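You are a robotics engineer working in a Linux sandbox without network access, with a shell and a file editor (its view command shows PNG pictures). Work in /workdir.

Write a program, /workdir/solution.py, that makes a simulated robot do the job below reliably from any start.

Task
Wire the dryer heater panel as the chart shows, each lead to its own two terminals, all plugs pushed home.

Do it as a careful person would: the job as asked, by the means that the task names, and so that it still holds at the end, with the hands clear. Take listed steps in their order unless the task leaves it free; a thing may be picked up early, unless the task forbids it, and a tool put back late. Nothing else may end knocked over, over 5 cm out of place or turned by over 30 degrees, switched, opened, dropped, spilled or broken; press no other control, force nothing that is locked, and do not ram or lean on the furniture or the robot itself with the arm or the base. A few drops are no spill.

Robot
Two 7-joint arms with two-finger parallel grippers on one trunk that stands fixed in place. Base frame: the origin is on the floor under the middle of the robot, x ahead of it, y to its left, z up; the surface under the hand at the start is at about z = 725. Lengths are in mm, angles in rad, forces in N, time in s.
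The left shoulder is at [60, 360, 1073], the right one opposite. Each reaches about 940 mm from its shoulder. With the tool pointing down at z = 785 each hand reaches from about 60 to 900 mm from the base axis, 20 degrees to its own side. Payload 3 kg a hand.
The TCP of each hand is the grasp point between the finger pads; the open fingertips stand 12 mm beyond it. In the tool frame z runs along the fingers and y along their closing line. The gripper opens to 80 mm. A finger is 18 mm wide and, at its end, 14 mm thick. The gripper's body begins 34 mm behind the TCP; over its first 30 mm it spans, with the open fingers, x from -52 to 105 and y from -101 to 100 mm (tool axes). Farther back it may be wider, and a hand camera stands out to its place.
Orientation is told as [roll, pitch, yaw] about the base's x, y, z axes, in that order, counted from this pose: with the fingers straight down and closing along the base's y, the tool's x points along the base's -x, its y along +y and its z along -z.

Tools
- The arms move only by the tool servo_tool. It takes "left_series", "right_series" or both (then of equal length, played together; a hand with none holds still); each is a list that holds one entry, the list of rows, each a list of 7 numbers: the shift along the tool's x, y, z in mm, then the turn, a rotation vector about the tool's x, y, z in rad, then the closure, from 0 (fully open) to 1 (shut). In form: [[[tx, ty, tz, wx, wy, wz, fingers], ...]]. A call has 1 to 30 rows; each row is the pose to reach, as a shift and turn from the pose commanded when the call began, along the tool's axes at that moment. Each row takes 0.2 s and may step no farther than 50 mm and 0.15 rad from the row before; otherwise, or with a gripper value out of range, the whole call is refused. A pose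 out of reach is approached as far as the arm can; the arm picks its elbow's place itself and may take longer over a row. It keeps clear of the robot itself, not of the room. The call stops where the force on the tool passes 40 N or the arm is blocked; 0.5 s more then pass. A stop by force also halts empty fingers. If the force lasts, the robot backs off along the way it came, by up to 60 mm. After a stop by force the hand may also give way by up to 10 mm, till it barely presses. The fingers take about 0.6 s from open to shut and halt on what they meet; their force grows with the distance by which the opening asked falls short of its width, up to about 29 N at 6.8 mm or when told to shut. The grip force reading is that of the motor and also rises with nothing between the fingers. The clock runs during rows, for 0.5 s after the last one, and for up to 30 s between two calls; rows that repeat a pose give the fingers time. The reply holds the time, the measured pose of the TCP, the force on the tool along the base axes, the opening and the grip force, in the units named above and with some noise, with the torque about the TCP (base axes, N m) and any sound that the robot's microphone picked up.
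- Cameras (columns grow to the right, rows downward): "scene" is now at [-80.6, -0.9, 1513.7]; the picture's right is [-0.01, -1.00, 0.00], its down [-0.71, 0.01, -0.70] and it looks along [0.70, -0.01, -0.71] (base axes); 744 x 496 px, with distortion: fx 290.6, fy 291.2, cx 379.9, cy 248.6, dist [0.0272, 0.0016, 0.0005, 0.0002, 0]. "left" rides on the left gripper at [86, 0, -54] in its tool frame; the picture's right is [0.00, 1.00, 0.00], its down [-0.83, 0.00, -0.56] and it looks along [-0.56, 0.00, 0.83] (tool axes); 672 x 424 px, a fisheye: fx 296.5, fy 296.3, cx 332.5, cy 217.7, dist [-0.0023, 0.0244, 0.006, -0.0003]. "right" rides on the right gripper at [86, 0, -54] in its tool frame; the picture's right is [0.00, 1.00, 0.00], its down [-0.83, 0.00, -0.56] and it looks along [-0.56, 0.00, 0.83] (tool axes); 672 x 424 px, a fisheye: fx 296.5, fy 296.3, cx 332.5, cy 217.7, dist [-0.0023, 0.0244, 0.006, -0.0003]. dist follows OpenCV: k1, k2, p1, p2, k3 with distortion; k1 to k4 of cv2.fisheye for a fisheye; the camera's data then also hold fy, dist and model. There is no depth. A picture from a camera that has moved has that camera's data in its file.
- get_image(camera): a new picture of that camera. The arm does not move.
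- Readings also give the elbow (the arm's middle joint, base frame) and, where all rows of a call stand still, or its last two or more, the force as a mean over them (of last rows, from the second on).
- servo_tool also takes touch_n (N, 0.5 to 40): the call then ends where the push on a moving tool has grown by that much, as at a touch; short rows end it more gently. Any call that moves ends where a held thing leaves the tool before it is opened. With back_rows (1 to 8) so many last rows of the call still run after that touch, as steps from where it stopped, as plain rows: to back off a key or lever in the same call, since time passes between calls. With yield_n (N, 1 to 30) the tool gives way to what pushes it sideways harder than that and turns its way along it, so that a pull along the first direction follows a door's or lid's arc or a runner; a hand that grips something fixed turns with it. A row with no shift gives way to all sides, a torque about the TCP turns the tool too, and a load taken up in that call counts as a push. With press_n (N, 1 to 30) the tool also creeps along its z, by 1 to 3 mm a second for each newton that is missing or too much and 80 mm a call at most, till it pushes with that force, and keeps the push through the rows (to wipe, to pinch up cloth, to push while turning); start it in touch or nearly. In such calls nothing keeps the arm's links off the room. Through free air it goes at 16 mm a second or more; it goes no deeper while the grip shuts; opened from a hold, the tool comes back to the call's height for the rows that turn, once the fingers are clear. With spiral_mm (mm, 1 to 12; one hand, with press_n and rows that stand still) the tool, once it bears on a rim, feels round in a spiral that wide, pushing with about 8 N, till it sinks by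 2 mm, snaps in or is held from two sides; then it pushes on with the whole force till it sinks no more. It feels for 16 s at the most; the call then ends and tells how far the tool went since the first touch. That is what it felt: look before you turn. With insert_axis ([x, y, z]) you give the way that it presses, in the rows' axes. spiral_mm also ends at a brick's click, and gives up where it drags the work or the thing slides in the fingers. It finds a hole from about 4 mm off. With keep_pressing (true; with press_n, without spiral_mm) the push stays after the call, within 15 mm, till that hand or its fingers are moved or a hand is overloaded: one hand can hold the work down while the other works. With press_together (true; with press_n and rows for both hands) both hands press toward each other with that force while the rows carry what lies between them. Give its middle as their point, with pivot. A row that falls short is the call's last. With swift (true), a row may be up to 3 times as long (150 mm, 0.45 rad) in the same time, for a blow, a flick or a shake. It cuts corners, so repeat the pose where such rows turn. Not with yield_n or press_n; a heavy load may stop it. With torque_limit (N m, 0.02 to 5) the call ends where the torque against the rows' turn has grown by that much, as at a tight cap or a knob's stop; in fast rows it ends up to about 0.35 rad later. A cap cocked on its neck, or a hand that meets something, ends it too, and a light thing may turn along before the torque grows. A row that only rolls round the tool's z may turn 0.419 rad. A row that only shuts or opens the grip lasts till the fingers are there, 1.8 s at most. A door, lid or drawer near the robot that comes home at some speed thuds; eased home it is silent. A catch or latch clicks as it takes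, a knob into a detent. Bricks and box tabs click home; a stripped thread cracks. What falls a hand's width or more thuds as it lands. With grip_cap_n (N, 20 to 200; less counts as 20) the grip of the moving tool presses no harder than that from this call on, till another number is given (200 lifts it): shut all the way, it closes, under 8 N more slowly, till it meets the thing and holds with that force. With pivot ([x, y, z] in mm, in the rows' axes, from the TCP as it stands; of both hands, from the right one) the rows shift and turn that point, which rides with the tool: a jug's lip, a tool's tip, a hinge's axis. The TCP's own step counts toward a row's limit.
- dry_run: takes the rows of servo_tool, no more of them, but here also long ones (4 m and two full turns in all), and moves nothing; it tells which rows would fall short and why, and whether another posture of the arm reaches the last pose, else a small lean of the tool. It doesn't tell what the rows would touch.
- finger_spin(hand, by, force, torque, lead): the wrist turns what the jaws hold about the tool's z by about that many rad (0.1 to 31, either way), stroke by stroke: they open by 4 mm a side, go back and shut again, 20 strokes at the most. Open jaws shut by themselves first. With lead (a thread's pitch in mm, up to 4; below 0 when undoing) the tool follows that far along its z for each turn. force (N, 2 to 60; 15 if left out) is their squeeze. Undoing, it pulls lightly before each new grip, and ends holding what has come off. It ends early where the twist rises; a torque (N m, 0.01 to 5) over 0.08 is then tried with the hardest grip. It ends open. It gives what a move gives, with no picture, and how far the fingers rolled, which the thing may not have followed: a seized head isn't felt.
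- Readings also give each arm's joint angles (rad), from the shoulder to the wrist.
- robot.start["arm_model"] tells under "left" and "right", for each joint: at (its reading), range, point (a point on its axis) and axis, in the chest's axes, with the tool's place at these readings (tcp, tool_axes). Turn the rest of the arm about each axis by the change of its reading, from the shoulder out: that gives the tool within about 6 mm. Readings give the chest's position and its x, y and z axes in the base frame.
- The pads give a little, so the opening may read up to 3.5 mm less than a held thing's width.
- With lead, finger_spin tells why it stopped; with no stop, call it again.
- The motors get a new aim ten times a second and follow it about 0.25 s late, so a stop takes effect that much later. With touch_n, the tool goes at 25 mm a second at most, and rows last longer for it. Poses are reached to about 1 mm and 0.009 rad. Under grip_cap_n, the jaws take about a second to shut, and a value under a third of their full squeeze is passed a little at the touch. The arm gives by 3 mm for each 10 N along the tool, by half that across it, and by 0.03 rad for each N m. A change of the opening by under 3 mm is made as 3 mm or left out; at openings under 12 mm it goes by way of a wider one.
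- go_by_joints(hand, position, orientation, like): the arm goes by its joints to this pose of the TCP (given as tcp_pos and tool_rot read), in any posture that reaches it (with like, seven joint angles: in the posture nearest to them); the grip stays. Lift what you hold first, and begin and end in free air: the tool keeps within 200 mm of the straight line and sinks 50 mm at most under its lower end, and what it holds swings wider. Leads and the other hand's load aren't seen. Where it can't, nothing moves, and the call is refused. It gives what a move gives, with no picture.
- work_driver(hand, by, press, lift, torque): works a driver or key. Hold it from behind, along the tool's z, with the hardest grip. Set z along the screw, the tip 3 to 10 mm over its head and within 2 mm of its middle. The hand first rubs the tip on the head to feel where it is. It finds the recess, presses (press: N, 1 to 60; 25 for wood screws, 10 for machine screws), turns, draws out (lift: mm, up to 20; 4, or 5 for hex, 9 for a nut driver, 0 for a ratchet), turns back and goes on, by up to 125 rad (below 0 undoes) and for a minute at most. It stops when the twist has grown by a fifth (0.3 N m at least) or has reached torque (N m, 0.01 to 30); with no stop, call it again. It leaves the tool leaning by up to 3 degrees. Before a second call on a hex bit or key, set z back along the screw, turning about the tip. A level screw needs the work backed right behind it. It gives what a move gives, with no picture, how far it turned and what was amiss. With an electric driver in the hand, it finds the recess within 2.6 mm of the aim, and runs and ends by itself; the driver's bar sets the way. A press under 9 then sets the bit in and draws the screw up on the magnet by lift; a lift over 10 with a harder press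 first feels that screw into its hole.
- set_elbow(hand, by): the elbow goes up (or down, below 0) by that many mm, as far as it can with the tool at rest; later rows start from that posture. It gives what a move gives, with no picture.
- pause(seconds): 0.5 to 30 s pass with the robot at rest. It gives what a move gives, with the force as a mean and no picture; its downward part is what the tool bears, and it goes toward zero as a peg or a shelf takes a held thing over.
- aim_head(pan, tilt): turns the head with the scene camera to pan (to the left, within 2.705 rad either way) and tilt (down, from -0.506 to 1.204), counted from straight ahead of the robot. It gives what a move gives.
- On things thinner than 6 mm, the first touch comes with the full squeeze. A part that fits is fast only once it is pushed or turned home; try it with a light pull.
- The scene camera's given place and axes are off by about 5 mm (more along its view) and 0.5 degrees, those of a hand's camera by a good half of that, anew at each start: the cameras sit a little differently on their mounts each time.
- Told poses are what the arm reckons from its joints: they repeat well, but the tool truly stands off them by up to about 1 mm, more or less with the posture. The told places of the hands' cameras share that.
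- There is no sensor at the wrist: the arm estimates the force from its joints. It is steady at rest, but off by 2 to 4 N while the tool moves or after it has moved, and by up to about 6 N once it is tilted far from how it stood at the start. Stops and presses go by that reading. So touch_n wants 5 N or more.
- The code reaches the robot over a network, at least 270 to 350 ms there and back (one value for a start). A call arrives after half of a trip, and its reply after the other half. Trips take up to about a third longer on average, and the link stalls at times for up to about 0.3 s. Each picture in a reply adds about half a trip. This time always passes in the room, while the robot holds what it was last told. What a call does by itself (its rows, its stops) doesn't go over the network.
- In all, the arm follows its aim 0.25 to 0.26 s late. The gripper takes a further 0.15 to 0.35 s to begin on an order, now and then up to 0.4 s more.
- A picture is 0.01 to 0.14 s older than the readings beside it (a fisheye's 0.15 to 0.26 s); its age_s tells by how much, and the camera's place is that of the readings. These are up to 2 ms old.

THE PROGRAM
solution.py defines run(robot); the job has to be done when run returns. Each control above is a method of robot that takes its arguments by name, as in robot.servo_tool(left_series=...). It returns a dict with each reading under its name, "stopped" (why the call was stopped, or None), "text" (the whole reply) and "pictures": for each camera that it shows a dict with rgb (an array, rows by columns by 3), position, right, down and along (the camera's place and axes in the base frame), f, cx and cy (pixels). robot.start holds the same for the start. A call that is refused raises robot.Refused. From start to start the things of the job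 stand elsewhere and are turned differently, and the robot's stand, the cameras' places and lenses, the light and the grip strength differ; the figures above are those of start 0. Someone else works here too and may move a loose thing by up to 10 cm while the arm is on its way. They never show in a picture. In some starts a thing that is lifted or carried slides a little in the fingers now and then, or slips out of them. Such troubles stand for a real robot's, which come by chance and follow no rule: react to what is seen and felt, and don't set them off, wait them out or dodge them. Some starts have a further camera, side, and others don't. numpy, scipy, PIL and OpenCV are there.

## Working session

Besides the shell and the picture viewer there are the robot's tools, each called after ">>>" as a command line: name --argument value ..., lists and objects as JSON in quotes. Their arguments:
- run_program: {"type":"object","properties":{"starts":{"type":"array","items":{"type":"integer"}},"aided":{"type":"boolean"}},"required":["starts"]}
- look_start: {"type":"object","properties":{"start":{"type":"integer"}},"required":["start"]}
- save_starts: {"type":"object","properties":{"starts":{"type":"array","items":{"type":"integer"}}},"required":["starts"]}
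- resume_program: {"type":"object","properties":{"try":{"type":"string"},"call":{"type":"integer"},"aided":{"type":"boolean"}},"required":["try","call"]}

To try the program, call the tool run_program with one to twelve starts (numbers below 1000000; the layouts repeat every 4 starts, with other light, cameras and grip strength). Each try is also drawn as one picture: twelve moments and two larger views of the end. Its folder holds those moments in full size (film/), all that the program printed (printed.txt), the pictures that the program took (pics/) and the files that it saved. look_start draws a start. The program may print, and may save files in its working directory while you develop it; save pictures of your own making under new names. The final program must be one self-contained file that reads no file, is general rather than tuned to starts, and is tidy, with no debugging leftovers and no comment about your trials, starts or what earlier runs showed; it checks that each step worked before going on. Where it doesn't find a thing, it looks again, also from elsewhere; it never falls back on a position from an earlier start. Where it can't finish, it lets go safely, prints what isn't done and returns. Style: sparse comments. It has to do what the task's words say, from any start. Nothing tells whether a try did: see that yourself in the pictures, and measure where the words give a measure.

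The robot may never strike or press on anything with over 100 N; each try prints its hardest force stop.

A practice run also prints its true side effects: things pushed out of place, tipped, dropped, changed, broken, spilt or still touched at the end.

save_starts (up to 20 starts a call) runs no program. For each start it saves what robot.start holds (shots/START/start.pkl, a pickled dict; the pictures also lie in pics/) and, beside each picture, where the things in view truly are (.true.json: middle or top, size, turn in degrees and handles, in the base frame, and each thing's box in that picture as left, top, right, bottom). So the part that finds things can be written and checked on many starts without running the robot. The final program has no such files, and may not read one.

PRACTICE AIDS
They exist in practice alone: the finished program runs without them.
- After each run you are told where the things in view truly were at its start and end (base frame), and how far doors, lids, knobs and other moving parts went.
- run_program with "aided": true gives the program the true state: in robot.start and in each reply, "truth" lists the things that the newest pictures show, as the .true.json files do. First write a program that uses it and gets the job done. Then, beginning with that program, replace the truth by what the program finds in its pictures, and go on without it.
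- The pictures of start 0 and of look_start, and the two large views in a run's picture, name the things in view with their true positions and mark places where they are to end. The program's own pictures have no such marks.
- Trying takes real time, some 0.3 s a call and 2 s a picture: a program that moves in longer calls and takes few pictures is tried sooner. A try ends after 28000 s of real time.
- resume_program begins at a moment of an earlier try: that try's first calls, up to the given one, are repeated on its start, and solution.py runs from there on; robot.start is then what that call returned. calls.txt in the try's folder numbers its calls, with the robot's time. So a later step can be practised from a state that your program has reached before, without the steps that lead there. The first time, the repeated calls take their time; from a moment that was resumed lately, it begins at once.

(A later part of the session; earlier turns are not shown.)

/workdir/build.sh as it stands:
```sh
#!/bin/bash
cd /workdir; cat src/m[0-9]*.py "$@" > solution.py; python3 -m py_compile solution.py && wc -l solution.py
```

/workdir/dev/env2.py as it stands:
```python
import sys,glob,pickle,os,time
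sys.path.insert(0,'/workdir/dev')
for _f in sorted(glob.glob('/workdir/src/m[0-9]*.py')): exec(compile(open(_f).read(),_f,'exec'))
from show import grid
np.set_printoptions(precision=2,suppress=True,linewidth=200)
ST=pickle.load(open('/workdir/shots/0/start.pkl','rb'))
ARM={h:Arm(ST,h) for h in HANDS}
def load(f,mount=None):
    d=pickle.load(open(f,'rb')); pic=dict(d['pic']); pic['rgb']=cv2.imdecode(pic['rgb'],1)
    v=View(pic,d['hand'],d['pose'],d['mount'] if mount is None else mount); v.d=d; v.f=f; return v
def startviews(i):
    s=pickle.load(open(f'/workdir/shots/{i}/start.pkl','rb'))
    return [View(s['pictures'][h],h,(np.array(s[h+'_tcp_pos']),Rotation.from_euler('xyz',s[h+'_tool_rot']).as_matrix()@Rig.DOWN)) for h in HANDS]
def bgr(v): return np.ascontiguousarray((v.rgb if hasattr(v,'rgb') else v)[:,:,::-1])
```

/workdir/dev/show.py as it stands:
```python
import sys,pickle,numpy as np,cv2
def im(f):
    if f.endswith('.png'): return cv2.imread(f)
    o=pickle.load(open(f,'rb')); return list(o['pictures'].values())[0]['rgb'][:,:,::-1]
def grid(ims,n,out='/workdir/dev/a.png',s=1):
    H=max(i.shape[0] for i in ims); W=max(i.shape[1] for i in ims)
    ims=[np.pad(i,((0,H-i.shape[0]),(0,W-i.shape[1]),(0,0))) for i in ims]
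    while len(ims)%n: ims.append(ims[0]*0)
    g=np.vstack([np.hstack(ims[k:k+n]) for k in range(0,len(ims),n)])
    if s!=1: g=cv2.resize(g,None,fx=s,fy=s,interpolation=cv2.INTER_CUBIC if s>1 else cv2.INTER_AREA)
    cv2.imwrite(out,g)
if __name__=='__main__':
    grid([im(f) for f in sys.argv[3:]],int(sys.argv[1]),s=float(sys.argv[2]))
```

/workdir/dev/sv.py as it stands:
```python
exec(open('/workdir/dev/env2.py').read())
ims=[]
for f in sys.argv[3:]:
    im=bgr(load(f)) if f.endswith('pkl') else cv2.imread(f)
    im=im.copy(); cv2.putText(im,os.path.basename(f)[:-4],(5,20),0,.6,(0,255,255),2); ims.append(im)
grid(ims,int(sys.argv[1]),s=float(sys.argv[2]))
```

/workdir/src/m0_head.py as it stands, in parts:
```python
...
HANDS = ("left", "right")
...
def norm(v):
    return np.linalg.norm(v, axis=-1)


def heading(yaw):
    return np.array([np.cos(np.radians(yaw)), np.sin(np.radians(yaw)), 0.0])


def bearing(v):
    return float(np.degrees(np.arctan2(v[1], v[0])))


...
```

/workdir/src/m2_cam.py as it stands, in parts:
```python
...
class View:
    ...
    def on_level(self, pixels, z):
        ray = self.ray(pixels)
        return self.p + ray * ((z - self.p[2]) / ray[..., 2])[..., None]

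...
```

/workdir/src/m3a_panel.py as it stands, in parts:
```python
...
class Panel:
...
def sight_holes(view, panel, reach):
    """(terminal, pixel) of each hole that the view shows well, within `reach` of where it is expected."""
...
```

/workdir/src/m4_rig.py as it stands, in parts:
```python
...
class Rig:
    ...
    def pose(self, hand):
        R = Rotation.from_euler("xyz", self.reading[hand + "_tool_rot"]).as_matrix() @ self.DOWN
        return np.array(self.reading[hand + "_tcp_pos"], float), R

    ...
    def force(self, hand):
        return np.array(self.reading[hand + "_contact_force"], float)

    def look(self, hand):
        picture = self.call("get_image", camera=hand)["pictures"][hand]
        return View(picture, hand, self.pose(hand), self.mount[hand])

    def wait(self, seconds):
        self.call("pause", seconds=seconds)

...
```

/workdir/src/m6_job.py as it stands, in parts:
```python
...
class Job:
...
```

```bash
cd /workdir; cat runs/027_start20/log.txt | sed 's/\[\[.*\]\]//' | cut -c1-190
```

```text
   [739.5  29.8 762.8] {'red': (1, 2), 'orange': (3, 10), 'yellow': (5, 11), 'blue': (4, 9), 'purple': (7, 8), 'white': (0, 6)} 32
===== purple 32 65.1
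   lifted 45 right [ 702.3 -220.   737.4] 1.9 (58, 212.0)
   hang 55 left [ -5.6 -16.7  -9. ] err [-1.1 -0.3  1. ] tilt 2 [94. 95. 67.] purple 
   taken left ahead -1.5 left -0.7 down -0.6 tilt 10 gap 10.9
   hang 76 right [ -3.3  27.3 -23.3] err [-0.8  0.7  0.7] tilt 16 [60. 60. 69.] purple 
   taken right ahead -1.2 left -0.2 down 1.6 tilt 12 gap 10.0
   hover right ahead 3.0 left 2.4 down 1.4 tilt 3 gap 10.0
   [90 servo_tool t=200.6] ['stopped in row 22 (right hand): TOUCH']
   [96 servo_tool t=211.8] ['stopped in row 24 (right hand): TOUCH']
SLOW in 104 9 right 70.0 depth [-1.8  2.6 12.3] calls 17
   hover left ahead 1.1 left -0.6 down 0.1 tilt 0 gap 10.0
   in 114 8 left -90.0 depth [ 0.2  0.  11.8] calls 5
   seated 8:8/92 9:46/89
===== blue 131 288.1
   lifted 141 left [562.6 268.1 738.9] 10.9 (58, 234.0)
   hang 151 right [-1.  -7.9 -2.9] err [-1.5  0.5  2.1] tilt 1 [93. 80. 79.] blue 
   taken right ahead 2.3 left 0.6 down 3.1 tilt 11 gap 11.2
   hang 171 left [ 3.7 -1.6 -0.8] err [-0.8 -0.2  1.2] tilt 3 [93. 88. 88.] blue 
   taken left ahead -2.3 left 0.0 down 1.3 tilt 11 gap 11.2
   hover right ahead 7.8 left 1.9 down 3.9 tilt 0 gap 11.2
   [185 servo_tool t=409.0] ['stopped in row 20 (right hand): TOUCH']
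   [195 servo_tool t=436.8] ['stopped in row 9 (right hand): the force on the tool passed its limit at 42 N (the readings are from after the stop); the commanded pose is now the me']
   [202 servo_tool t=452.0] ['stopped in row 9 (right hand): the force on the tool passed its limit at 42 N (the readings are from after the stop); the commanded pose is now the me']
   [207 servo_tool t=465.2] ['stopped in row 9 (right hand): the force on the tool passed its limit at 43 N (the readings are from after the stop); the commanded pose is now the me']
   [211 servo_tool t=477.8] ['stopped in row 9 (right hand): the force on the tool passed its limit at 42 N (the readings are from after the stop); the commanded pose is now the me']
   [215 servo_tool t=490.6] ['stopped in row 9 (right hand): the force on the tool passed its limit at 41 N (the readings are from after the stop); the commanded pose is now the me']
Setback 216 blue push_in<plug_first the plug did not go into terminal 10
   hang 231 right [-1.5  5.2 13.3] err [-1.   0.6  2.3] tilt 7 [94. 67. 86.] blue 
Setback 237 blue take the fingers missed the hanging plug
   hang 252 right [-2.3  4.8 11.9] err [-0.8  1.2  1.9] tilt 7 [93. 68. 84.] blue 
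   taken right ahead 9.9 left 0.1 down 0.8 tilt 12 gap 9.4
   hover right ahead 14.5 left 1.5 down 1.5 tilt 5 gap 9.4
   [264 servo_tool t=610.8] ['stopped in row 28 (right hand): the held thing left the tool; the commanded pose is now the measured one']
   [265 servo_tool t=614.9] ['stopped in row 16 (right hand): TOUCH']
Setback 267 blue push_in<plug_first a plug slipped
   hang 283 right [-9.8 10.4 10.4] err [-1.3 -0.2 -0.6] tilt 27 [48. 44. 59.] blue 
Setback 291 blue take the fingers missed the hanging plug
   hang 313 right [-10.   10.6  12.5] err [-1.5  0.   0.5] tilt 28 [46. 46. 59.] blue 
Setback 321 blue take the fingers missed the hanging plug
   hang 343 right [-10.8   9.8  12.5] err [-1.3  0.2  0.5] tilt 28 [46. 47. 60.] blue 
Setback 351 blue take the fingers missed the hanging plug
   hang 373 right [-10.4   9.4  12.1] err [-0.9  0.8  0.1] tilt 27 [46. 46. 60.] blue 
Setback 378 blue take the fingers missed the hanging plug
   hang 400 right [-10.6  10.2  12.1] err [-1.1  0.6  0.1] tilt 28 [46. 45. 59.] blue 
Setback 406 blue take the fingers missed the hanging plug
   [419 servo_tool t=879.4] ['heard: thud, thud, thud']
   [420 go_by_joints t=882.1] ['heard: thud']
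   seated 8:6/95 9:46/87
===== white 432 902.9
   lifted 446 right [ 658.9 -371.   739.2] 10.9 (58, 234.0)
   hang 456 left [ 1.   3.4 -7.9] err None tilt None [87. 80. 81.] None 
   taken left ahead 60.7 left 45.2 down -229.9 tilt 92 gap 10.9
   hang 477 right [-3.5  9.8  8.9] err [-2.  -0.8  1.9] tilt 2 [92. 66. 81.] None 
   hover left ahead 106.8 left -64.8 down -62.1 tilt 0 gap 10.9
   in 496 7 left -90.0 depth [ 0.   0.  13.3] calls 7
   hover right ahead 1.5 left 2.6 down -0.4 tilt 0 gap 10.9
   [505 servo_tool t=1068.7] ['stopped in row 25 (right hand): TOUCH']
   [508 servo_tool t=1077.2] ['stopped in row 26 (right hand): TOUCH']
   [519 servo_tool t=1112.8] ['stopped in row 9 (right hand): the force on the tool passed its limit at 40 N (the readings are from after the stop); the commanded pose is now the me']
   [536 servo_tool t=1157.4] ['stopped in row 9 (right hand): the force on the tool passed its limit at 40 N (the readings are from after the stop); the commanded pose is now the me']
Setback 537 white push_in<plug_second the plug did not go into terminal 1
   [546 servo_tool t=1182.9] ['heard: pop']
   hang 559 right [-8.3 -0.4 10.8] err [-1.8  0.  -0.2] tilt 19 [58. 55. 73.] None 
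   taken right ahead 5.9 left 0.2 down -1.8 tilt 20 gap 10.0
   hover left ahead 101.5 left -62.0 down -67.6 tilt 15 gap 10.0
   in 578 7 left -90.0 depth [-0.1 -0.1  9. ] calls 7
   hover right ahead 6.7 left 2.2 down -4.2 tilt 15 gap 10.0
Setback 621 white push_in<plug_second the plug did not go into terminal 1
   [630 servo_tool t=1411.0] ['heard: pop']
   hang 650 right [-6.9  4.2 16.9] err [-1.4 -0.4 -3.1] tilt 55 [28. 49. 74.] None 
   taken right ahead 14.4 left 0.8 down -1.9 tilt 57 gap 9.8
   hover left ahead 94.0 left -58.9 down -66.3 tilt 54 gap 10.0
   in 667 7 left -90.0 depth [ 0.3 -0.1  9.7] calls 7
   hover right ahead 15.0 left 4.5 down -4.3 tilt 55 gap 9.8
   [694 servo_tool t=1576.5] ['stopped in row 9 (right hand): the force on the tool passed its limit at 40 N (the readings are from after the stop); the commanded pose is now the me']
Setback 716 white push_in<plug_second the plug did not go into terminal 1
   [725 servo_tool t=1652.3] ['heard: pop']
   hang 745 right [-6.5  8.7 30.8] err [-1.   0.1  7.8] tilt 67 [50. 34. 78.] None 
Setback 753 white take the fingers missed the hanging plug
   hang 775 right [-6.1 11.6 27.9] err [-1.6  0.   8.9] tilt 62 [55. 36. 71.] None 
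Setback 783 white take the fingers missed the hanging plug
   hang 805 right [-7.1 13.8 26.7] err [-1.6  0.2  8.7] tilt 62 [48. 42. 72.] None 
Setback 813 white take the fingers missed the hanging plug
EXC _attempt:1305 < connect:1192 < work:1215 < run:1222 < run:1315 RuntimeError('too many')
```

```bash
cd /workdir; cat runs/027_start21/log.txt | sed 's/\[\[.*\]\]//' | cut -c1-190 | head -75
```

```text
   [740.   29.6 762. ] {'red': (1, 2), 'orange': (3, 10), 'yellow': (5, 11), 'blue': (4, 9), 'purple': (7, 8), 'white': (0, 6)} 26
===== purple 26 50.5
   [39 servo_tool t=76.7] ['stopped in row 1 (right hand): the force on the tool passed its limit at 40 N (the readings are from after the stop); the commanded pose is now the me']
   lifted 39 right [ 673.2 -220.2  737.8] 4.0 (58, 218.0)
Setback 50 purple locate<take the lead slipped out
   lifted 72 right [ 672.9 -220.5  737.8] 2.0 (58, 218.0)
   hang 82 left [ -4.  -15.4  -1.5] err [-0.  -0.5  1.5] tilt 2 [94. 94. 71.] purple 
   taken left ahead -0.2 left -0.3 down 1.6 tilt 11 gap 10.4
   hang 103 right [  1.3  14.4 -17.9] err [ 0.3 -0.7  0.1] tilt 15 [62. 60. 67.] purple 
   taken right ahead 6.7 left 1.0 down 2.1 tilt 11 gap 9.9
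   hover right ahead 6.5 left 1.0 down 2.2 tilt 3 gap 9.9
   [119 servo_tool t=246.4] ['stopped in row 20 (right hand): TOUCH']
   [125 servo_tool t=256.5] ['stopped in row 20 (right hand): TOUCH']
SLOW in 130 9 right 70.0 depth [0.3 4.  8.1] calls 16
   hover left ahead 0.5 left -0.4 down 1.3 tilt 2 gap 10.1
   in 139 8 left -90.0 depth [ 0.4 -0.3 10.8] calls 4
   seated 8:-0/78 9:47/94
===== white 156 324.3
   lifted 170 right [ 547.3 -373.   739.3] 10.9 (58, 234.0)
   hang 180 left [ 2.1  3.5 -4.2] err None tilt None [80. 48. 86.] None 
   [190 servo_tool t=390.8] ['stopped in row 7 (right hand): TOUCH']
Setback 190 white go_both<carry<level<hand_over the hands were stopped: stopped in row 7 (right hand): the force on the tool changed by as much as was asked; the commanded pose n
   [193 servo_tool t=393.3] ['stopped in row 1 (right hand): TOUCH']
Setback 193 white go_both<carry<level<hand_over the hands were stopped: stopped in row 1 (right hand): the force on the tool changed by as much as was asked; the commanded pose n
   hang 207 right [ 0.  11.7 16.3] err None tilt None [82. 60. 83.] None 
   in 226 7 left -90.0 depth [ 0.5 -0.6  9.6] calls 7
   [236 servo_tool t=490.3] ['stopped in row 25 (right hand): TOUCH']
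   [240 servo_tool t=499.0] ['stopped in row 22 (right hand): TOUCH']
   [246 servo_tool t=509.7] ['stopped in row 21 (right hand): TOUCH']
   [252 servo_tool t=520.3] ['stopped in row 23 (right hand): TOUCH']
   [255 servo_tool t=528.7] ['stopped in row 26 (right hand): TOUCH']
   [261 servo_tool t=541.6] ['stopped in row 29 (right hand): TOUCH']
   [268 servo_tool t=561.2] ['stopped in row 29 (right hand): TOUCH']
   [269 servo_tool t=565.4] ['stopped in row 16 (right hand): TOUCH']
Setback 270 white push_in<plug_second the plug did not go into terminal 1
   [279 servo_tool t=590.0] ['heard: pop']
   hang 292 right [-0.6  0.9 14.8] err None tilt None [63. 50. 67.] None 
   in 311 7 left -90.0 depth [ 0.2 -0.4 10.3] calls 7
   [321 servo_tool t=699.5] ['stopped in row 23 (right hand): TOUCH']
   [327 servo_tool t=710.1] ['stopped in row 22 (right hand): TOUCH']
SLOW in 335 1 right 10.0 depth [ 3.5  0.2 11.3] calls 19
   seated 8:0/77 9:46/92 1:34/96 7:35/76
===== blue 352 757.0
   lifted 362 left [623.3 331.9 739.2] 10.9 (58, 234.0)
   hang 372 right [ 2.3 -2.5 -3.7] err [ 0.3 -0.6  1.3] tilt 2 [94. 80. 89.] blue 
   taken right ahead 0.4 left 0.8 down 2.9 tilt 11 gap 11.2
   hang 392 left [ 3.3 -9.2  7.3] err [ 0.3 -0.3  1.3] tilt 3 [94. 88. 85.] blue 
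   taken left ahead 0.2 left 0.6 down 3.5 tilt 12 gap 11.1
   hover right ahead 0.8 left 0.9 down 3.6 tilt 0 gap 11.2
   in 409 10 right 80.0 depth [-0.3  0.1  7.5] calls 4
   hover left ahead 0.2 left 0.2 down 3.0 tilt 2 gap 11.0
   in 421 5 left -40.0 depth [-0.8  0.4  7.1] calls 7
   seated 5:-0/101 10:46/105 8:5/75 9:44/90 1:33/97 7:36/76
===== red 438 944.6
   lifted 452 right [ 640.  -285.5  739.5] 10.9 (58, 234.0)
   hang 462 left [ 1.9  6.5 -5.4] err [-0.1 -0.6  1.6] tilt 2 [93. 92. 83.] red 
   taken left ahead -0.6 left -0.3 down 2.6 tilt 9 gap 11.3
   hang 483 right [-1.   7.9  6.6] err [-1.  -1.2  1.6] tilt 4 [83. 72. 86.] red 
   taken right ahead -0.4 left 1.1 down 0.4 tilt 11 gap 11.4
   hover right ahead -1.4 left 0.0 down 0.3 tilt 1 gap 11.4
   in 496 2 right 30.0 depth [-0.9 -0.6 11. ] calls 4
   hover left ahead -1.6 left -0.1 down 2.9 tilt 0 gap 11.2
   in 508 3 left 0.0 depth [ 0.4 -0.7  8.5] calls 7
   seated 2:29/135 3:45/155 5:-1/86 10:47/97 8:3/76 9:46/87 1:35/90 7:35/65
===== orange 525 1134.9
   lifted 535 left [640.4 443.7 739.5] 10.9 (58, 234.0)
   hang 545 right [ 3.5 -0.2 -4.6] err [ 0.5 -0.3  2.4] tilt 3 [91. 76. 88.] orange 
   taken right ahead -1.5 left 0.4 down 3.8 tilt 12 gap 11.3
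   hang 562 left [  4.  -11.5   7.7] err [-0.  -0.6  1.7] tilt 4 [94. 88. 82.] orange 
   taken left ahead 0.1 left 0.8 down 4.1 tilt 13 gap 11.3
   hover right ahead -1.0 left -0.1 down 3.9 tilt 1 gap 11.3
   in 580 11 right 110.0 depth [-0.4 -1.   6.8] calls 7
   hover left ahead -1.1 left -0.9 down 4.8 tilt 2 gap 11.2
   in 590 4 left 30.0 depth [-0.7 -0.4  6.6] calls 5
   seated 2:32/140 3:44/153 4:43/192 11:33/92 5:2/83 10:47/102 8:-2/79 9:46/80 1:32/95 7:35/69
```

```bash
cd /workdir; for s in 22 23; do cat runs/027_start$s/log.txt | sed 's/\[\[.*\]\]//; s/the commanded pose.*//; s/(the readings.*//; s/the force on the tool//; s/servo_tool //; s/stopped in //' | grep -v seated | cut -c1-125 | head -$([ $s = 22 ] && echo 48 || echo 84); echo; done
```

```text
   [740.7  30.8 761.9] {'red': (1, 2), 'orange': (3, 10), 'yellow': (5, 11), 'blue': (4, 9), 'purple': (7, 8), 'white': (0, 6
===== purple 26 51.5
   lifted 40 right [ 552.1 -181.2  740.4] 10.8 (58, 234.0)
   hang 50 left [ 2.7  1.7 -6.3] err [0.4 0.4 0.7] tilt 2 [94. 89. 87.] purple 
   taken left ahead -1.0 left 0.1 down 1.7 tilt 11 gap 10.8
   hang 71 right [-2.9 11.9  5.4] err [-0.2  0.6  1.4] tilt 3 [79. 76. 84.] purple 
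   taken right ahead -1.7 left -0.1 down 3.0 tilt 12 gap 11.0
   hover right ahead -1.1 left 0.2 down 2.5 tilt 1 gap 11.0
   in 86 9 right 70.0 depth [ 0.1 -0.4  7.6] calls 4
   hover left ahead -1.3 left -0.4 down 1.7 tilt 1 gap 10.0
   [93 t=203.6] ['row 18 (left hand): TOUCH']
   [96 t=210.3] ['row 18 (left hand): TOUCH']
   [102 t=220.5] ['row 18 (left hand): TOUCH']
   [108 t=230.3] ['row 17 (left hand): TOUCH']
SLOW in 113 8 left -90.0 depth [0.8 1.8 8.9] calls 22
===== blue 130 276.8
   lifted 140 left [641.3 325.6 738.8] 10.8 (58, 234.0)
   hang 150 right [ 2.3 -3.6 -2.9] err [-0.   1.1  0.1] tilt 2 [89. 79. 87.] blue 
   taken right ahead -0.4 left -0.1 down 1.7 tilt 10 gap 11.0
   hang 170 left [ 4.6 -8.6 10. ] err [0.3 0.1 1. ] tilt 4 [95. 81. 87.] blue 
   taken left ahead 1.3 left -0.2 down 1.8 tilt 12 gap 11.2
   hover right ahead -0.3 left -0.0 down 1.3 tilt 1 gap 11.0
   in 186 10 right 80.0 depth [0.6 0.5 9.1] calls 4
   hover left ahead 0.8 left -0.3 down 2.8 tilt 2 gap 11.0
   in 196 5 left -40.0 depth [0.6 0.1 9.6] calls 5
===== white 213 461.7
   lifted 227 right [ 648.3 -335.5  740. ] 10.8 (58, 234.0)
   hang 237 left [ 2.7  0.4 -3.3] err None tilt None [87. 67. 83.] None 
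   [244 t=526.1] ['row 7 (left hand): TOUCH']
Setback 244 white go_both<carry<level<hand_over the hands were stopped: row 7 (left hand):  changed by as much as was asked; 
   [247 t=528.7] ['row 1 (right hand): TOUCH']
Setback 247 white go_both<carry<level<hand_over the hands were stopped: row 1 (right hand):  changed by as much as was asked;
   [250 t=531.5] ['row 1 (right hand): TOUCH']
Setback 250 white go_both<carry<level<hand_over the hands were stopped: row 1 (right hand):  changed by as much as was asked;
   [253 t=534.1] ['row 1 (left hand): TOUCH']
Setback 253 white go_both<carry<level<hand_over the hands were stopped: row 1 (left hand):  changed by as much as was asked; 
   [256 t=536.8] ['row 1 (right hand): TOUCH']
Setback 256 white go_both<carry<level<hand_over the hands were stopped: row 1 (right hand):  changed by as much as was asked;
   [259 t=539.5] ['row 1 (right hand): TOUCH']
Setback 259 white go_both<carry<level<hand_over the hands were stopped: row 1 (right hand):  changed by as much as was asked;
   [262 t=542.1] ['row 1 (right hand): TOUCH']
Setback 262 white go_both<carry<level<hand_over the hands were stopped: row 1 (right hand):  changed by as much as was asked;
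   [265 t=544.9] ['row 1 (right hand): TOUCH']
Setback 265 white go_both<carry<level<hand_over the hands were stopped: row 1 (right hand):  changed by as much as was asked;
   [268 t=547.5] ['row 1 (right hand): TOUCH']
Setback 268 white go_both<carry<level<hand_over the hands were stopped: row 1 (right hand):  changed by as much as was asked;
   [272 t=554.6] ['row 16 (right hand):  passed its limit at 42 N 
Setback 272 white go<lay_down the right hand was stopped: row 16 (right hand):  passed its limit at 42 N 

   [740.3  30.1 761.6] {'red': (1, 2), 'orange': (3, 10), 'yellow': (5, 11), 'blue': (4, 9), 'purple': (7, 8), 'white': (0, 6
===== purple 26 52.9
   lifted 40 right [ 605.2 -218.8  739.4] 10.8 (58, 234.0)
   hang 50 left [ 3.1  9.4 -3.6] err [-0.6  0.1  0.4] tilt 1 [94. 89. 87.] purple 
   taken left ahead 4.8 left -0.2 down 1.9 tilt 11 gap 10.8
   hang 69 right [-2.3  3.9 -1.9] err [0.  0.6 0.1] tilt 3 [91. 82. 81.] purple 
   taken right ahead -0.6 left 0.0 down 0.8 tilt 11 gap 11.3
   hover right ahead -0.1 left -0.2 down 1.0 tilt 0 gap 11.3
   in 84 9 right 70.0 depth [ 0.  -0.1 10.6] calls 4
   hover left ahead 5.2 left -0.5 down 2.8 tilt 1 gap 10.7
   [94 t=208.8] ['row 19 (left hand): TOUCH']
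   [100 t=219.3] ['row 19 (left hand): TOUCH']
SLOW in 108 8 left -90.0 depth [ 0.4 -2.8 10.5] calls 19
===== blue 125 269.1
   lifted 135 left [576.1 429.6 740.4] 10.8 (58, 234.0)
   hang 145 right [ 1.5 -0.8 -6.2] err [0.8 0.9 0.8] tilt 3 [94. 81. 86.] blue 
   taken right ahead -1.3 left 0.0 down 2.0 tilt 10 gap 11.3
   hang 165 left [  3.7 -10.6   6.8] err [ 0.   1.1 -1.2] tilt 4 [90. 86. 85.] blue 
   taken left ahead 1.1 left 0.3 down 1.6 tilt 11 gap 11.3
   hover right ahead -1.4 left -0.6 down 2.0 tilt 0 gap 11.2
   in 184 10 right 80.0 depth [-1.1 -0.4  8.6] calls 7
   hover left ahead 1.2 left -0.7 down 1.9 tilt 2 gap 11.2
   [194 t=426.7] ['row 27 (left hand): TOUCH']
   [195 t=431.9] ['row 22 (left hand): TOUCH']
   [201 t=443.9] ['row 26 (left hand): TOUCH']
   [216 t=483.7] ['row 9 (left hand):  passed its limit at 42 N 
   [222 t=497.2] ['row 30 (left hand): TOUCH']
   [223 t=501.3] ['row 16 (left hand): TOUCH']
   [229 t=515.1] ['row 29 (left hand): TOUCH']
   [230 t=519.8] ['row 18 (left hand): TOUCH']
   [237 t=536.3] ['row 9 (left hand):  passed its limit at 41 N 
Setback 238 blue push_in<plug_second the plug did not go into terminal 5
   [247 t=564.7] ['heard: pop']
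   hang 260 left [ -2.3 -35.4  29.6] err [ 1.   0.3 -1.4] tilt 19 [84. 71. 78.] blue 
Setback 269 blue take the fingers missed the hanging plug
   hang 284 left [ -2.3 -34.8  29.7] err [ 1.  -0.1 -2.3] tilt 19 [83. 72. 78.] blue 
Setback 290 blue take the fingers missed the hanging plug
   hang 305 left [ -4.  -35.5  29.4] err [ 0.3  0.2 -2.6] tilt 19 [84. 71. 77.] blue 
Setback 312 blue take the fingers missed the hanging plug
   hang 327 left [ -4.4 -35.9  30.1] err [ 0.9 -0.2 -2.9] tilt 19 [83. 71. 77.] blue 
Setback 336 blue take the fingers missed the hanging plug
   hang 351 left [ -3.7 -36.1  29.7] err [ 0.6 -0.4 -2.3] tilt 19 [84. 71. 77.] blue 
Setback 359 blue take the fingers missed the hanging plug
   hang 374 left [ -4.6 -35.7  30.1] err [ 0.7 -0.  -1.9] tilt 19 [83. 70. 77.] blue 
Setback 383 blue take the fingers missed the hanging plug
   hang 398 left [ -4.6 -35.9  29.9] err [ 0.7 -0.2 -2.1] tilt 19 [83. 72. 77.] blue 
Setback 404 blue take the fingers missed the hanging plug
===== white 430 920.3
   lifted 444 right [ 583.4 -315.3  740.1] 10.8 (58, 234.0)
   hang 454 left [ 2.9  3.2 -7.9] err None tilt None [42. 56. 82.] None 
   hang 475 right [-1.   9.2  7.5] err [-0.7 -0.1  0.5] tilt 2 [89. 68. 54.] None 
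   in 494 7 left -90.0 depth [ 0.6 -0.2 13.9] calls 7
   in 506 1 right 10.0 depth [-1.8  0.4 10.9] calls 7
===== red 523 1124.2
   lifted 537 right [ 549.4 -266.4  739.9] 10.8 (58, 234.0)
   hang 547 left [ 2.3  3.1 -5.9] err [-0.4 -0.2  0.1] tilt 2 [77. 86. 80.] red 
   taken left ahead -0.4 left 0.4 down 0.4 tilt 11 gap 10.8
   hang 566 right [-2.7 10.   7.1] err [-0.4  0.7  0.1] tilt 4 [88. 76. 65.] red 
   taken right ahead -0.9 left -0.7 down 2.4 tilt 10 gap 11.0
   hover right ahead -0.9 left -0.5 down 1.6 tilt 1 gap 11.0
   in 579 3 right 80.0 depth [ 0.  -0.2  9.2] calls 4
   hover left ahead 0.7 left 0.5 down -0.0 tilt 1 gap 10.0
   in 589 2 left -50.0 depth [ 0.9 -0.3 10.8] calls 5
===== orange 606 1311.3
   lifted 616 left [637.5 441.5 739.3] 10.8 (58, 234.0)
   hang 626 right [ 0.2 -8.6 -4.6] err [0.5 0.1 1.4] tilt 1 [88. 79. 66.] orange 
   taken right ahead 2.4 left -0.6 down 2.2 tilt 10 gap 11.0
   hang 646 left [ 4.6 -7.1  6.5] err [-0.1 -0.4  0.5] tilt 3 [78. 71. 77.] orange 
   taken left ahead -0.3 left -0.1 down 2.7 tilt 11 gap 11.0
   hover right ahead 2.3 left -0.5 down 1.5 tilt 0 gap 11.0
   [660 t=1434.6] ['row 18 (right hand): TOUCH']
   [666 t=1445.1] ['row 19 (right hand): TOUCH']
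SLOW in 674 11 right 90.0 depth [0.6 3.6 9.8] calls 16
   hover left ahead -0.2 left 0.2 down 2.8 tilt 2 gap 11.0
   in 686 4 left 40.0 depth [0.6 0.4 8. ] calls 7
===== yellow 703 1518.5
   lifted 713 left [622.2 302.1 739.5] 10.8 (58, 234.0)
   hang 723 right [ 3.1 -5.5 -3.3] err [0.4 0.2 0.7] tilt 2 [89. 75. 67.] yellow 
   taken right ahead -0.2 left -0.2 down 2.9 tilt 11 gap 11.3
   hang 741 left [ 3.3 -8.5  7.7] err [ 0.6 -0.8  1.7] tilt 2 [82. 70. 78.] yellow 
   taken left ahead -0.2 left 0.3 down 3.8 tilt 11 gap 11.0
   hover right ahead -0.7 left 0.1 down 2.3 tilt 1 gap 11.2
   in 760 12 right 90.0 depth [0.8 0.3 9. ] calls 7
   hover left ahead 0.5 left -0.2 down 3.0 tilt 0 gap 11.0
```

```bash
cd /workdir; ls runs/027_start20/*hover* | tr '\n' ' '; python3 dev/sv.py 3 0.9 $(ls runs/027_start20/*hover* | sed -n '1p;3p;6p') runs/027_start20/v0537_right_setback.pkl runs/027_start20/v0538_left_setback.pkl runs/027_start20/v0539_right_setback.pkl runs/027_start20/v0558_right_locate.pkl runs/027_start20/v0649_right_locate.pkl 2>&1 | tail -1; ls runs/027_start20/*setback* runs/027_start20/*locate* | xargs -n1 basename | tr '\n' ' '
```

```text
runs/027_start20/v0087_right_hover.pkl runs/027_start20/v0109_left_hover.pkl runs/027_start20/v0183_right_hover.pkl runs/027_start20/v0262_right_hover.pkl runs/027_start20/v0489_left_hover.pkl runs/027_start20/v0501_right_hover.pkl runs/027_start20/v0571_left_hover.pkl runs/027_start20/v0583_right_hover.pkl runs/027_start20/v0660_left_hover.pkl runs/027_start20/v0672_right_hover.pkl FileNotFoundError: [Errno 2] No such file or directory: 'runs/027_start20/v0537_right_setback.pkl'
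v0051_left_locate.pkl v0054_left_locate.pkl v0055_right_locate.pkl v0072_right_locate.pkl v0075_right_locate.pkl v0076_left_locate.pkl v0147_right_locate.pkl v0150_right_locate.pkl v0151_left_locate.pkl v0167_left_locate.pkl v0170_left_locate.pkl v0171_right_locate.pkl v0217_left_setback.pkl v0218_right_setback.pkl v0227_right_locate.pkl v0230_right_locate.pkl v0231_left_locate.pkl v0238_left_setback.pkl v0239_right_setback.pkl v0248_right_locate.pkl v0251_right_locate.pkl v0252_left_locate.pkl v0268_left_setback.pkl v0269_right_setback.pkl v0279_right_locate.pkl v0282_right_locate.pkl v0283_left_locate.pkl v0292_left_setback.pkl v0293_right_setback.pkl v0302_right_locate.pkl v0305_right_locate.pkl v0306_left_locate.pkl v0309_right_locate.pkl v0312_right_locate.pkl v0313_left_locate.pkl v0322_left_setback.pkl v0323_right_setback.pkl v0332_right_locate.pkl v0335_right_locate.pkl v0336_left_locate.pkl v0339_right_locate.pkl v0342_right_locate.pkl v0343_left_locate.pkl v0352_left_setback.pkl v0353_right_setback.pkl v0362_right_locate.pkl v0365_right_locate.pkl v0366_left_locate.pkl v0369_right_locate.pkl v0372_right_locate.pkl v0373_left_locate.pkl v0379_left_setback.pkl v0380_right_setback.pkl v0389_right_locate.pkl v0392_right_locate.pkl v0393_left_locate.pkl v0396_right_locate.pkl v0399_right_locate.pkl v0400_left_locate.pkl v0407_left_setback.pkl v0408_right_setback.pkl v0452_left_locate.pkl v0455_left_locate.pkl v0456_right_locate.pkl v0473_right_locate.pkl v0476_right_locate.pkl v0477_left_locate.pkl v0538_left_setback.pkl v0539_right_setback.pkl v0555_right_locate.pkl v0558_right_locate.pkl v0559_left_locate.pkl v0622_left_setback.pkl v0623_right_setback.pkl v0639_right_locate.pkl v0642_right_locate.pkl v0643_left_locate.pkl v0646_right_locate.pkl v0649_right_locate.pkl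 v0650_left_locate.pkl v0717_left_setback.pkl v0718_right_setback.pkl v0734_right_locate.pkl v0737_right_locate.pkl v0738_left_locate.pkl v0741_right_locate.pkl v0744_right_locate.pkl v0745_left_locate.pkl v0754_left_setback.pkl v0755_right_setback.pkl v0764_right_locate.pkl v0767_right_locate.pkl v0768_left_locate.pkl v0771_right_locate.pkl v0774_right_locate.pkl v0775_left_locate.pkl v0784_left_setback.pkl v0785_right_setback.pkl v0794_right_locate.pkl v0797_right_locate.pkl v0798_left_locate.pkl v0801_right_locate.pkl v0804_right_locate.pkl v0805_left_locate.pkl v0814_left_setback.pkl v0815_right_setback.pkl 
```

```bash
cd /workdir; R=runs/027_start20; python3 dev/sv.py 3 0.95 $R/v0087_right_hover.pkl $R/v0183_right_hover.pkl $R/v0501_right_hover.pkl $R/v0539_right_setback.pkl $R/v0558_right_locate.pkl $R/v0649_right_locate.pkl runs/027_start22/v0245_left_setback.pkl runs/027_start22/v0246_right_setback.pkl runs/027_start23/v0239_left_setback.pkl
```

```text
(no output)
```

View /workdir/dev/a.png

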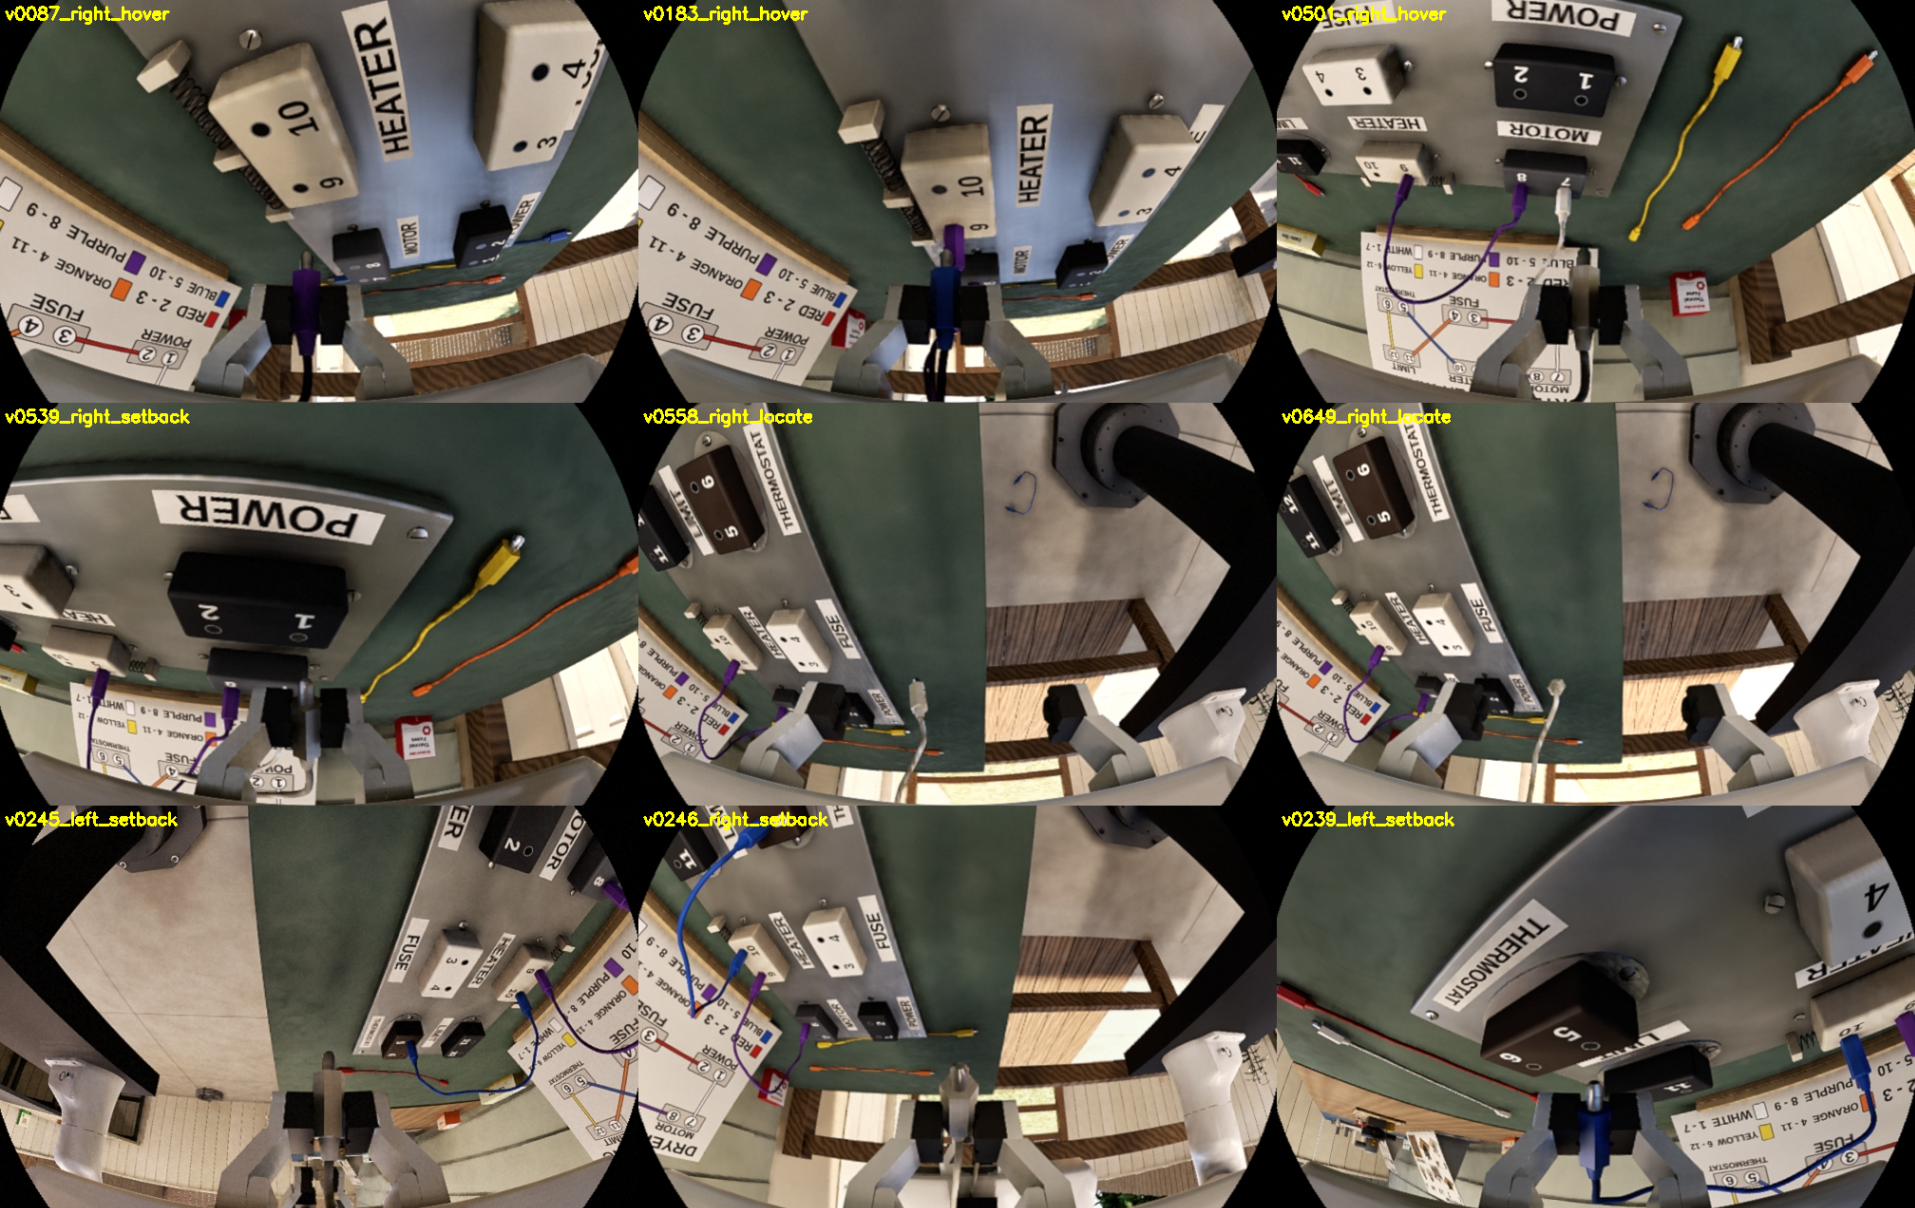

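```bash
cd /workdir; cat > dev/t11.py <<'E'
exec(open('/workdir/dev/env2.py').read())
import re
for run in sys.argv[1:]:
    L=open(run+'/log.txt').read(); c=np.array(re.search(r'\[(.*?)\]',L).group(1).split(),float); P=Panel(c,0); print(run,c)
    for f in sorted(glob.glob(run+'/*hover*'))[:9]:
        v=load(f); S=sight_holes(v,P,6); p,R=v.pose; yaw=bearing(-R[:,0]); t=np.argmin(norm(P.sockets-p))
        A=np.c_[heading(yaw),heading(yaw+90)]
        print(f[-22:-10],'T',t+1,'yaw %.0f h %.0f'%(yaw,p[2]-c[2]-29),' '.join('%d:%s'%(i+1,np.round((v.on_level(px,c[2])-P.sockets[i])@A,1)) for i,px in S))
E
python3 dev/t11.py runs/027_start2[0-3]; cat > dev/x6.py <<'E'
def run(robot):
    job=Job(robot); rig=job.rig; job.panel=Panel([740,29,761.5],0)
    np.set_printoptions(precision=2)
    def show(tag):
        for h in HANDS: print(tag,h,rig.pose(h)[0],rig.force(h),rig.reading[h+'_joint angles'])
    show('start'); print(robot.start['text'][-500:-200])
    rig.wait(1); show('wait')
    for h in HANDS: rig.look(h)
E
./build.sh src/dbg.py dev/x6.py; sed -n 236,246p runs/027_start22/calls.txt
```

```text
runs/027_start20 [739.5  29.8 762.8]
/v0087_right T 9 yaw 70 h 29 3:[-0.8  0.9] 4:[-1.4  0.7] 9:[-1.5 -1.2] 10:[-1.9 -1.1]
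0/v0109_left T 8 yaw -90 h 95 1:[-1.9  1.1] 2:[-2.1  0.9] 7:[-1.7  0.7] 8:[-1.8  0.6]
/v0183_right T 10 yaw 80 h 29 3:[0.7 1.5] 4:[-0.2  1.4] 10:[-1.2 -0.8]
/v0262_right T 10 yaw 80 h 30 3:[0.4 1.6] 4:[-0.3  1.5] 10:[-1.4 -0.5]
0/v0489_left T 7 yaw -90 h 30 2:[-3.   1.1] 7:[-2.3  0.5]
/v0501_right T 1 yaw 10 h 95 1:[-2.3 -1. ] 2:[-2.2 -0.3] 3:[-2.2  1.4] 4:[-2.2  1.9]
0/v0571_left T 7 yaw -90 h 30 2:[-2.8  0.8] 7:[-1.9  0.3]
/v0583_right T 1 yaw 10 h 96 1:[-1.6 -0.7] 2:[-1.6 -0.2] 3:[-1.7  1.1] 4:[-1.7  1.5]
0/v0660_left T 7 yaw -90 h 30 2:[-2.8  1. ] 7:[-1.8  0.4]
runs/027_start21 [740.   29.6 762. ]
/v0114_right T 9 yaw 70 h 30 3:[0.1 0.8] 4:[-0.2  0.8] 9:[0.2 0.1] 10:[-0.1  0.1]
1/v0135_left T 8 yaw -90 h 96 1:[0.4 0.1] 2:[ 0.4 -0. ] 7:[0.5 0.3] 8:[0.4 0.2]
1/v0219_left T 7 yaw -90 h 30 7:[0.5 0.5]
/v0231_right T 1 yaw 10 h 94 1:[-0.  -0.1] 2:[-0.  -0.1] 3:[-0.3 -0. ] 4:[-0.4  0. ]
1/v0304_left T 7 yaw -90 h 30 7:[-0.8  0.4]
/v0316_right T 1 yaw 10 h 95 1:[0.6 0.2] 2:[ 0.4 -0. ] 3:[ 0.  -0.3] 4:[-0.1 -0.3]
/v0405_right T 10 yaw 80 h 31 3:[-0.2  0.3] 4:[-0.2  0.4] 10:[-0.3  0.3]
1/v0414_left T 5 yaw -40 h 60 4:[0.4 0.8] 5:[0.1 0. ] 6:[-0.1 -0.1] 11:[ 0.4 -0.1]
/v0492_right T 2 yaw 30 h 28 2:[0.1 0. ] 3:[-0.4  0. ]
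runs/027_start22 [740.7  30.8 761.9]
/v0082_right T 9 yaw 70 h 30 3:[-0.5  0.1] 4:[-0.5  0.2] 9:[-0.6  0.2] 10:[-0.4  0.3]
2/v0091_left T 8 yaw -90 h 95 1:[ 0.  -0.8] 2:[-0.1 -0.8] 7:[ 0.  -0.9]
/v0182_right T 10 yaw 80 h 32 3:[-1.1 -0.1] 4:[-0.9 -0.1] 10:[-0.8  0.3]
2/v0191_left T 5 yaw -40 h 60 4:[0.2 0.4] 5:[ 0.2 -0.2] 6:[ 0.2 -0.3] 11:[ 0.5 -0.2] 12:[ 0.2 -0.4]
2/v0341_left T 2 yaw -80 h 29 1:[ 0.2 -0.1] 2:[ 0.3 -0.2] 7:[ 0.3 -0.2]
/v0351_right T 3 yaw 0 h 96 1:[0.2 0. ] 3:[0.5 0. ] 4:[ 0.5 -0. ] 6:[0.6 0. ]
/v0426_right T 11 yaw 110 h 30 6:[-0.8  0.1] 11:[-0.4  0.3] 12:[-0.5  0.4]
2/v0438_left T 4 yaw 30 h 59 4:[0.5 0.2]
/v0513_right T 12 yaw 90 h 30 6:[-0.9 -0. ] 12:[-0.7  0.3]
runs/027_start23 [740.3  30.1 761.6]
/v0080_right T 9 yaw 70 h 31 3:[-0.1 -0.4] 4:[-0.1 -0.5] 9:[ 0.3 -0.5] 10:[ 0.3 -0.6]
3/v0089_left T 8 yaw -90 h 96 1:[-0.1 -0.6] 2:[-0.2 -0.6] 7:[-0.2 -0.5] 8:[-0.3 -0.6]
/v0177_right T 10 yaw 80 h 31 3:[-0.8 -0.6] 4:[-0.7 -0.7] 10:[-0.3 -0.6]
3/v0189_left T 5 yaw -40 h 60 4:[-0.4 -0.4] 5:[-0.2 -0.5] 6:[-0.2 -0.4] 11:[-0.8 -0.4] 12:[-1.1 -0.4]
3/v0487_left T 7 yaw -90 h 31 7:[-0.4 -0.5]
/v0499_right T 1 yaw 10 h 96 1:[ 0.5 -0.6] 2:[ 0.6 -0.6] 3:[ 1.  -0.7] 4:[ 1.2 -0.7]
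/v0575_right T 3 yaw 80 h 30 3:[-0.2 -0.6] 4:[-0.2 -0.6] 10:[ 0.1 -0.5]
3/v0584_left T 2 yaw -50 h 96 2:[ 0.  -0.5]
/v0658_right T 11 yaw 90 h 31 5:[-0.5 -0.1] 6:[-0.5 -0.2] 11:[ 0.  -0.4] 12:[-0.1 -0.4]
1268 solution.py
236 507.6 s get_image
237 508.1 s get_image
238 510.1 s servo_tool
239 512.9 s set_elbow
240 515.3 s servo_tool
241 517.0 s servo_tool
242 517.4 s get_image
243 521.3 s servo_tool
244 526.1 s servo_tool
245 526.4 s get_image
246 527.0 s get_image
```

>>> resume_program --try "runs/027_start22" --call 244

```text
start 22: the program ran to its end; ended at 529 s after 3 calls; force stops 0; side effects: heater white lead a is still touched; heater white lead b is still touched; heater white lead is still touched; picture: runs/028_start22/film.png
truly, at the start (base frame, mm): red lead middle [756.0, -323.0, 729.0]; red plug middle [631.0, -273.0, 730.0], turned 160.0 degrees; red plug middle [883.0, -367.0, 730.0], turned 164.0 degrees; orange lead middle [797.0, 425.0, 728.0]; orange plug middle [662.0, 429.0, 730.0], turned -175.0 degrees; orange plug middle [932.0, 421.0, 730.0], turned 171.0 degrees; yellow lead middle [703.0, 267.0, 728.0]; yellow plug middle [570.0, 246.0, 730.0], turned -165.0 degrees; yellow plug middle [836.0, 288.0, 730.0], turned -178.0 degrees; blue lead middle [772.0, 308.0, 728.0]; blue plug middle [638.0, 325.0, 730.0], turned -180.0 degrees; blue plug middle [906.0, 292.0, 730.0], turned 167.0 degrees; purple lead middle [679.0, -211.0, 728.0]; purple plug middle [548.0, -180.0, 730.0], turned 173.0 degrees; purple plug middle [811.0, -241.0, 730.0], turned 160.0 degrees; white lead middle [773.0, -304.0, 728.0]
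truly, at the end (base frame, mm): red lead middle [762.0, -304.0, 728.0]; red plug middle [632.0, -271.0, 730.0], turned 179.0 degrees; red plug middle [883.0, -361.0, 730.0], turned 140.0 degrees; orange lead middle [797.0, 425.0, 728.0]; orange plug middle [662.0, 429.0, 730.0], turned -175.0 degrees; orange plug middle [932.0, 421.0, 730.0], turned 171.0 degrees; yellow lead middle [703.0, 267.0, 728.0]; yellow plug middle [570.0, 246.0, 730.0], turned -165.0 degrees; yellow plug middle [836.0, 288.0, 730.0], turned -179.0 degrees; blue lead middle [747.0, -45.0, 833.0]; blue plug middle [690.0, -101.0, 772.0], turned -44.0 degrees; blue plug middle [790.0, 11.0, 772.0], turned -101.0 degrees; purple lead middle [788.0, 103.0, 842.0]; purple plug middle [790.0, 49.0, 772.0], turned 71.0 degrees; purple plug middle [790.0, 161.0, 772.0], turned 61.0 degrees; white lead middle [567.0, 63.0, 957.0]
start left [556.2 104.  904.3] [ 0.2 -5.7 -2.5] [-0.848, 0.726, 1.222, 2.286, -0.672, 0.517, -0.696]
start right [562.9 -41.  924. ] [1.1 2.4 0.5] [0.033, 0.304, 0.504, 2.203, 0.428, 0.471, -1.365]
.504, 2.203, 0.428, 0.471, -1.365]
right_elbow: [222.0, -314.8, 1353.0]
left joints allow a turn about the tool's z of: [3.316, -3.491]
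right joints allow a turn about the tool's z of: [3.665, -3.316]
chest position: [-0.0, -0.2, 1072.9]
chest axes: [[1.0, 0.0, 0.0], [0.0, 1.0, 0.0001], [0.0, -0.000
wait left [556.5 104.5 904.2] [ 0.4 -5.2 -2.5] [-0.848, 0.726, 1.22, 2.286, -0.672, 0.515, -0.696]
wait right [562.7 -40.6 924. ] [0.9 2.4 0.3] [0.033, 0.304, 0.504, 2.203, 0.426, 0.471, -1.365]
```

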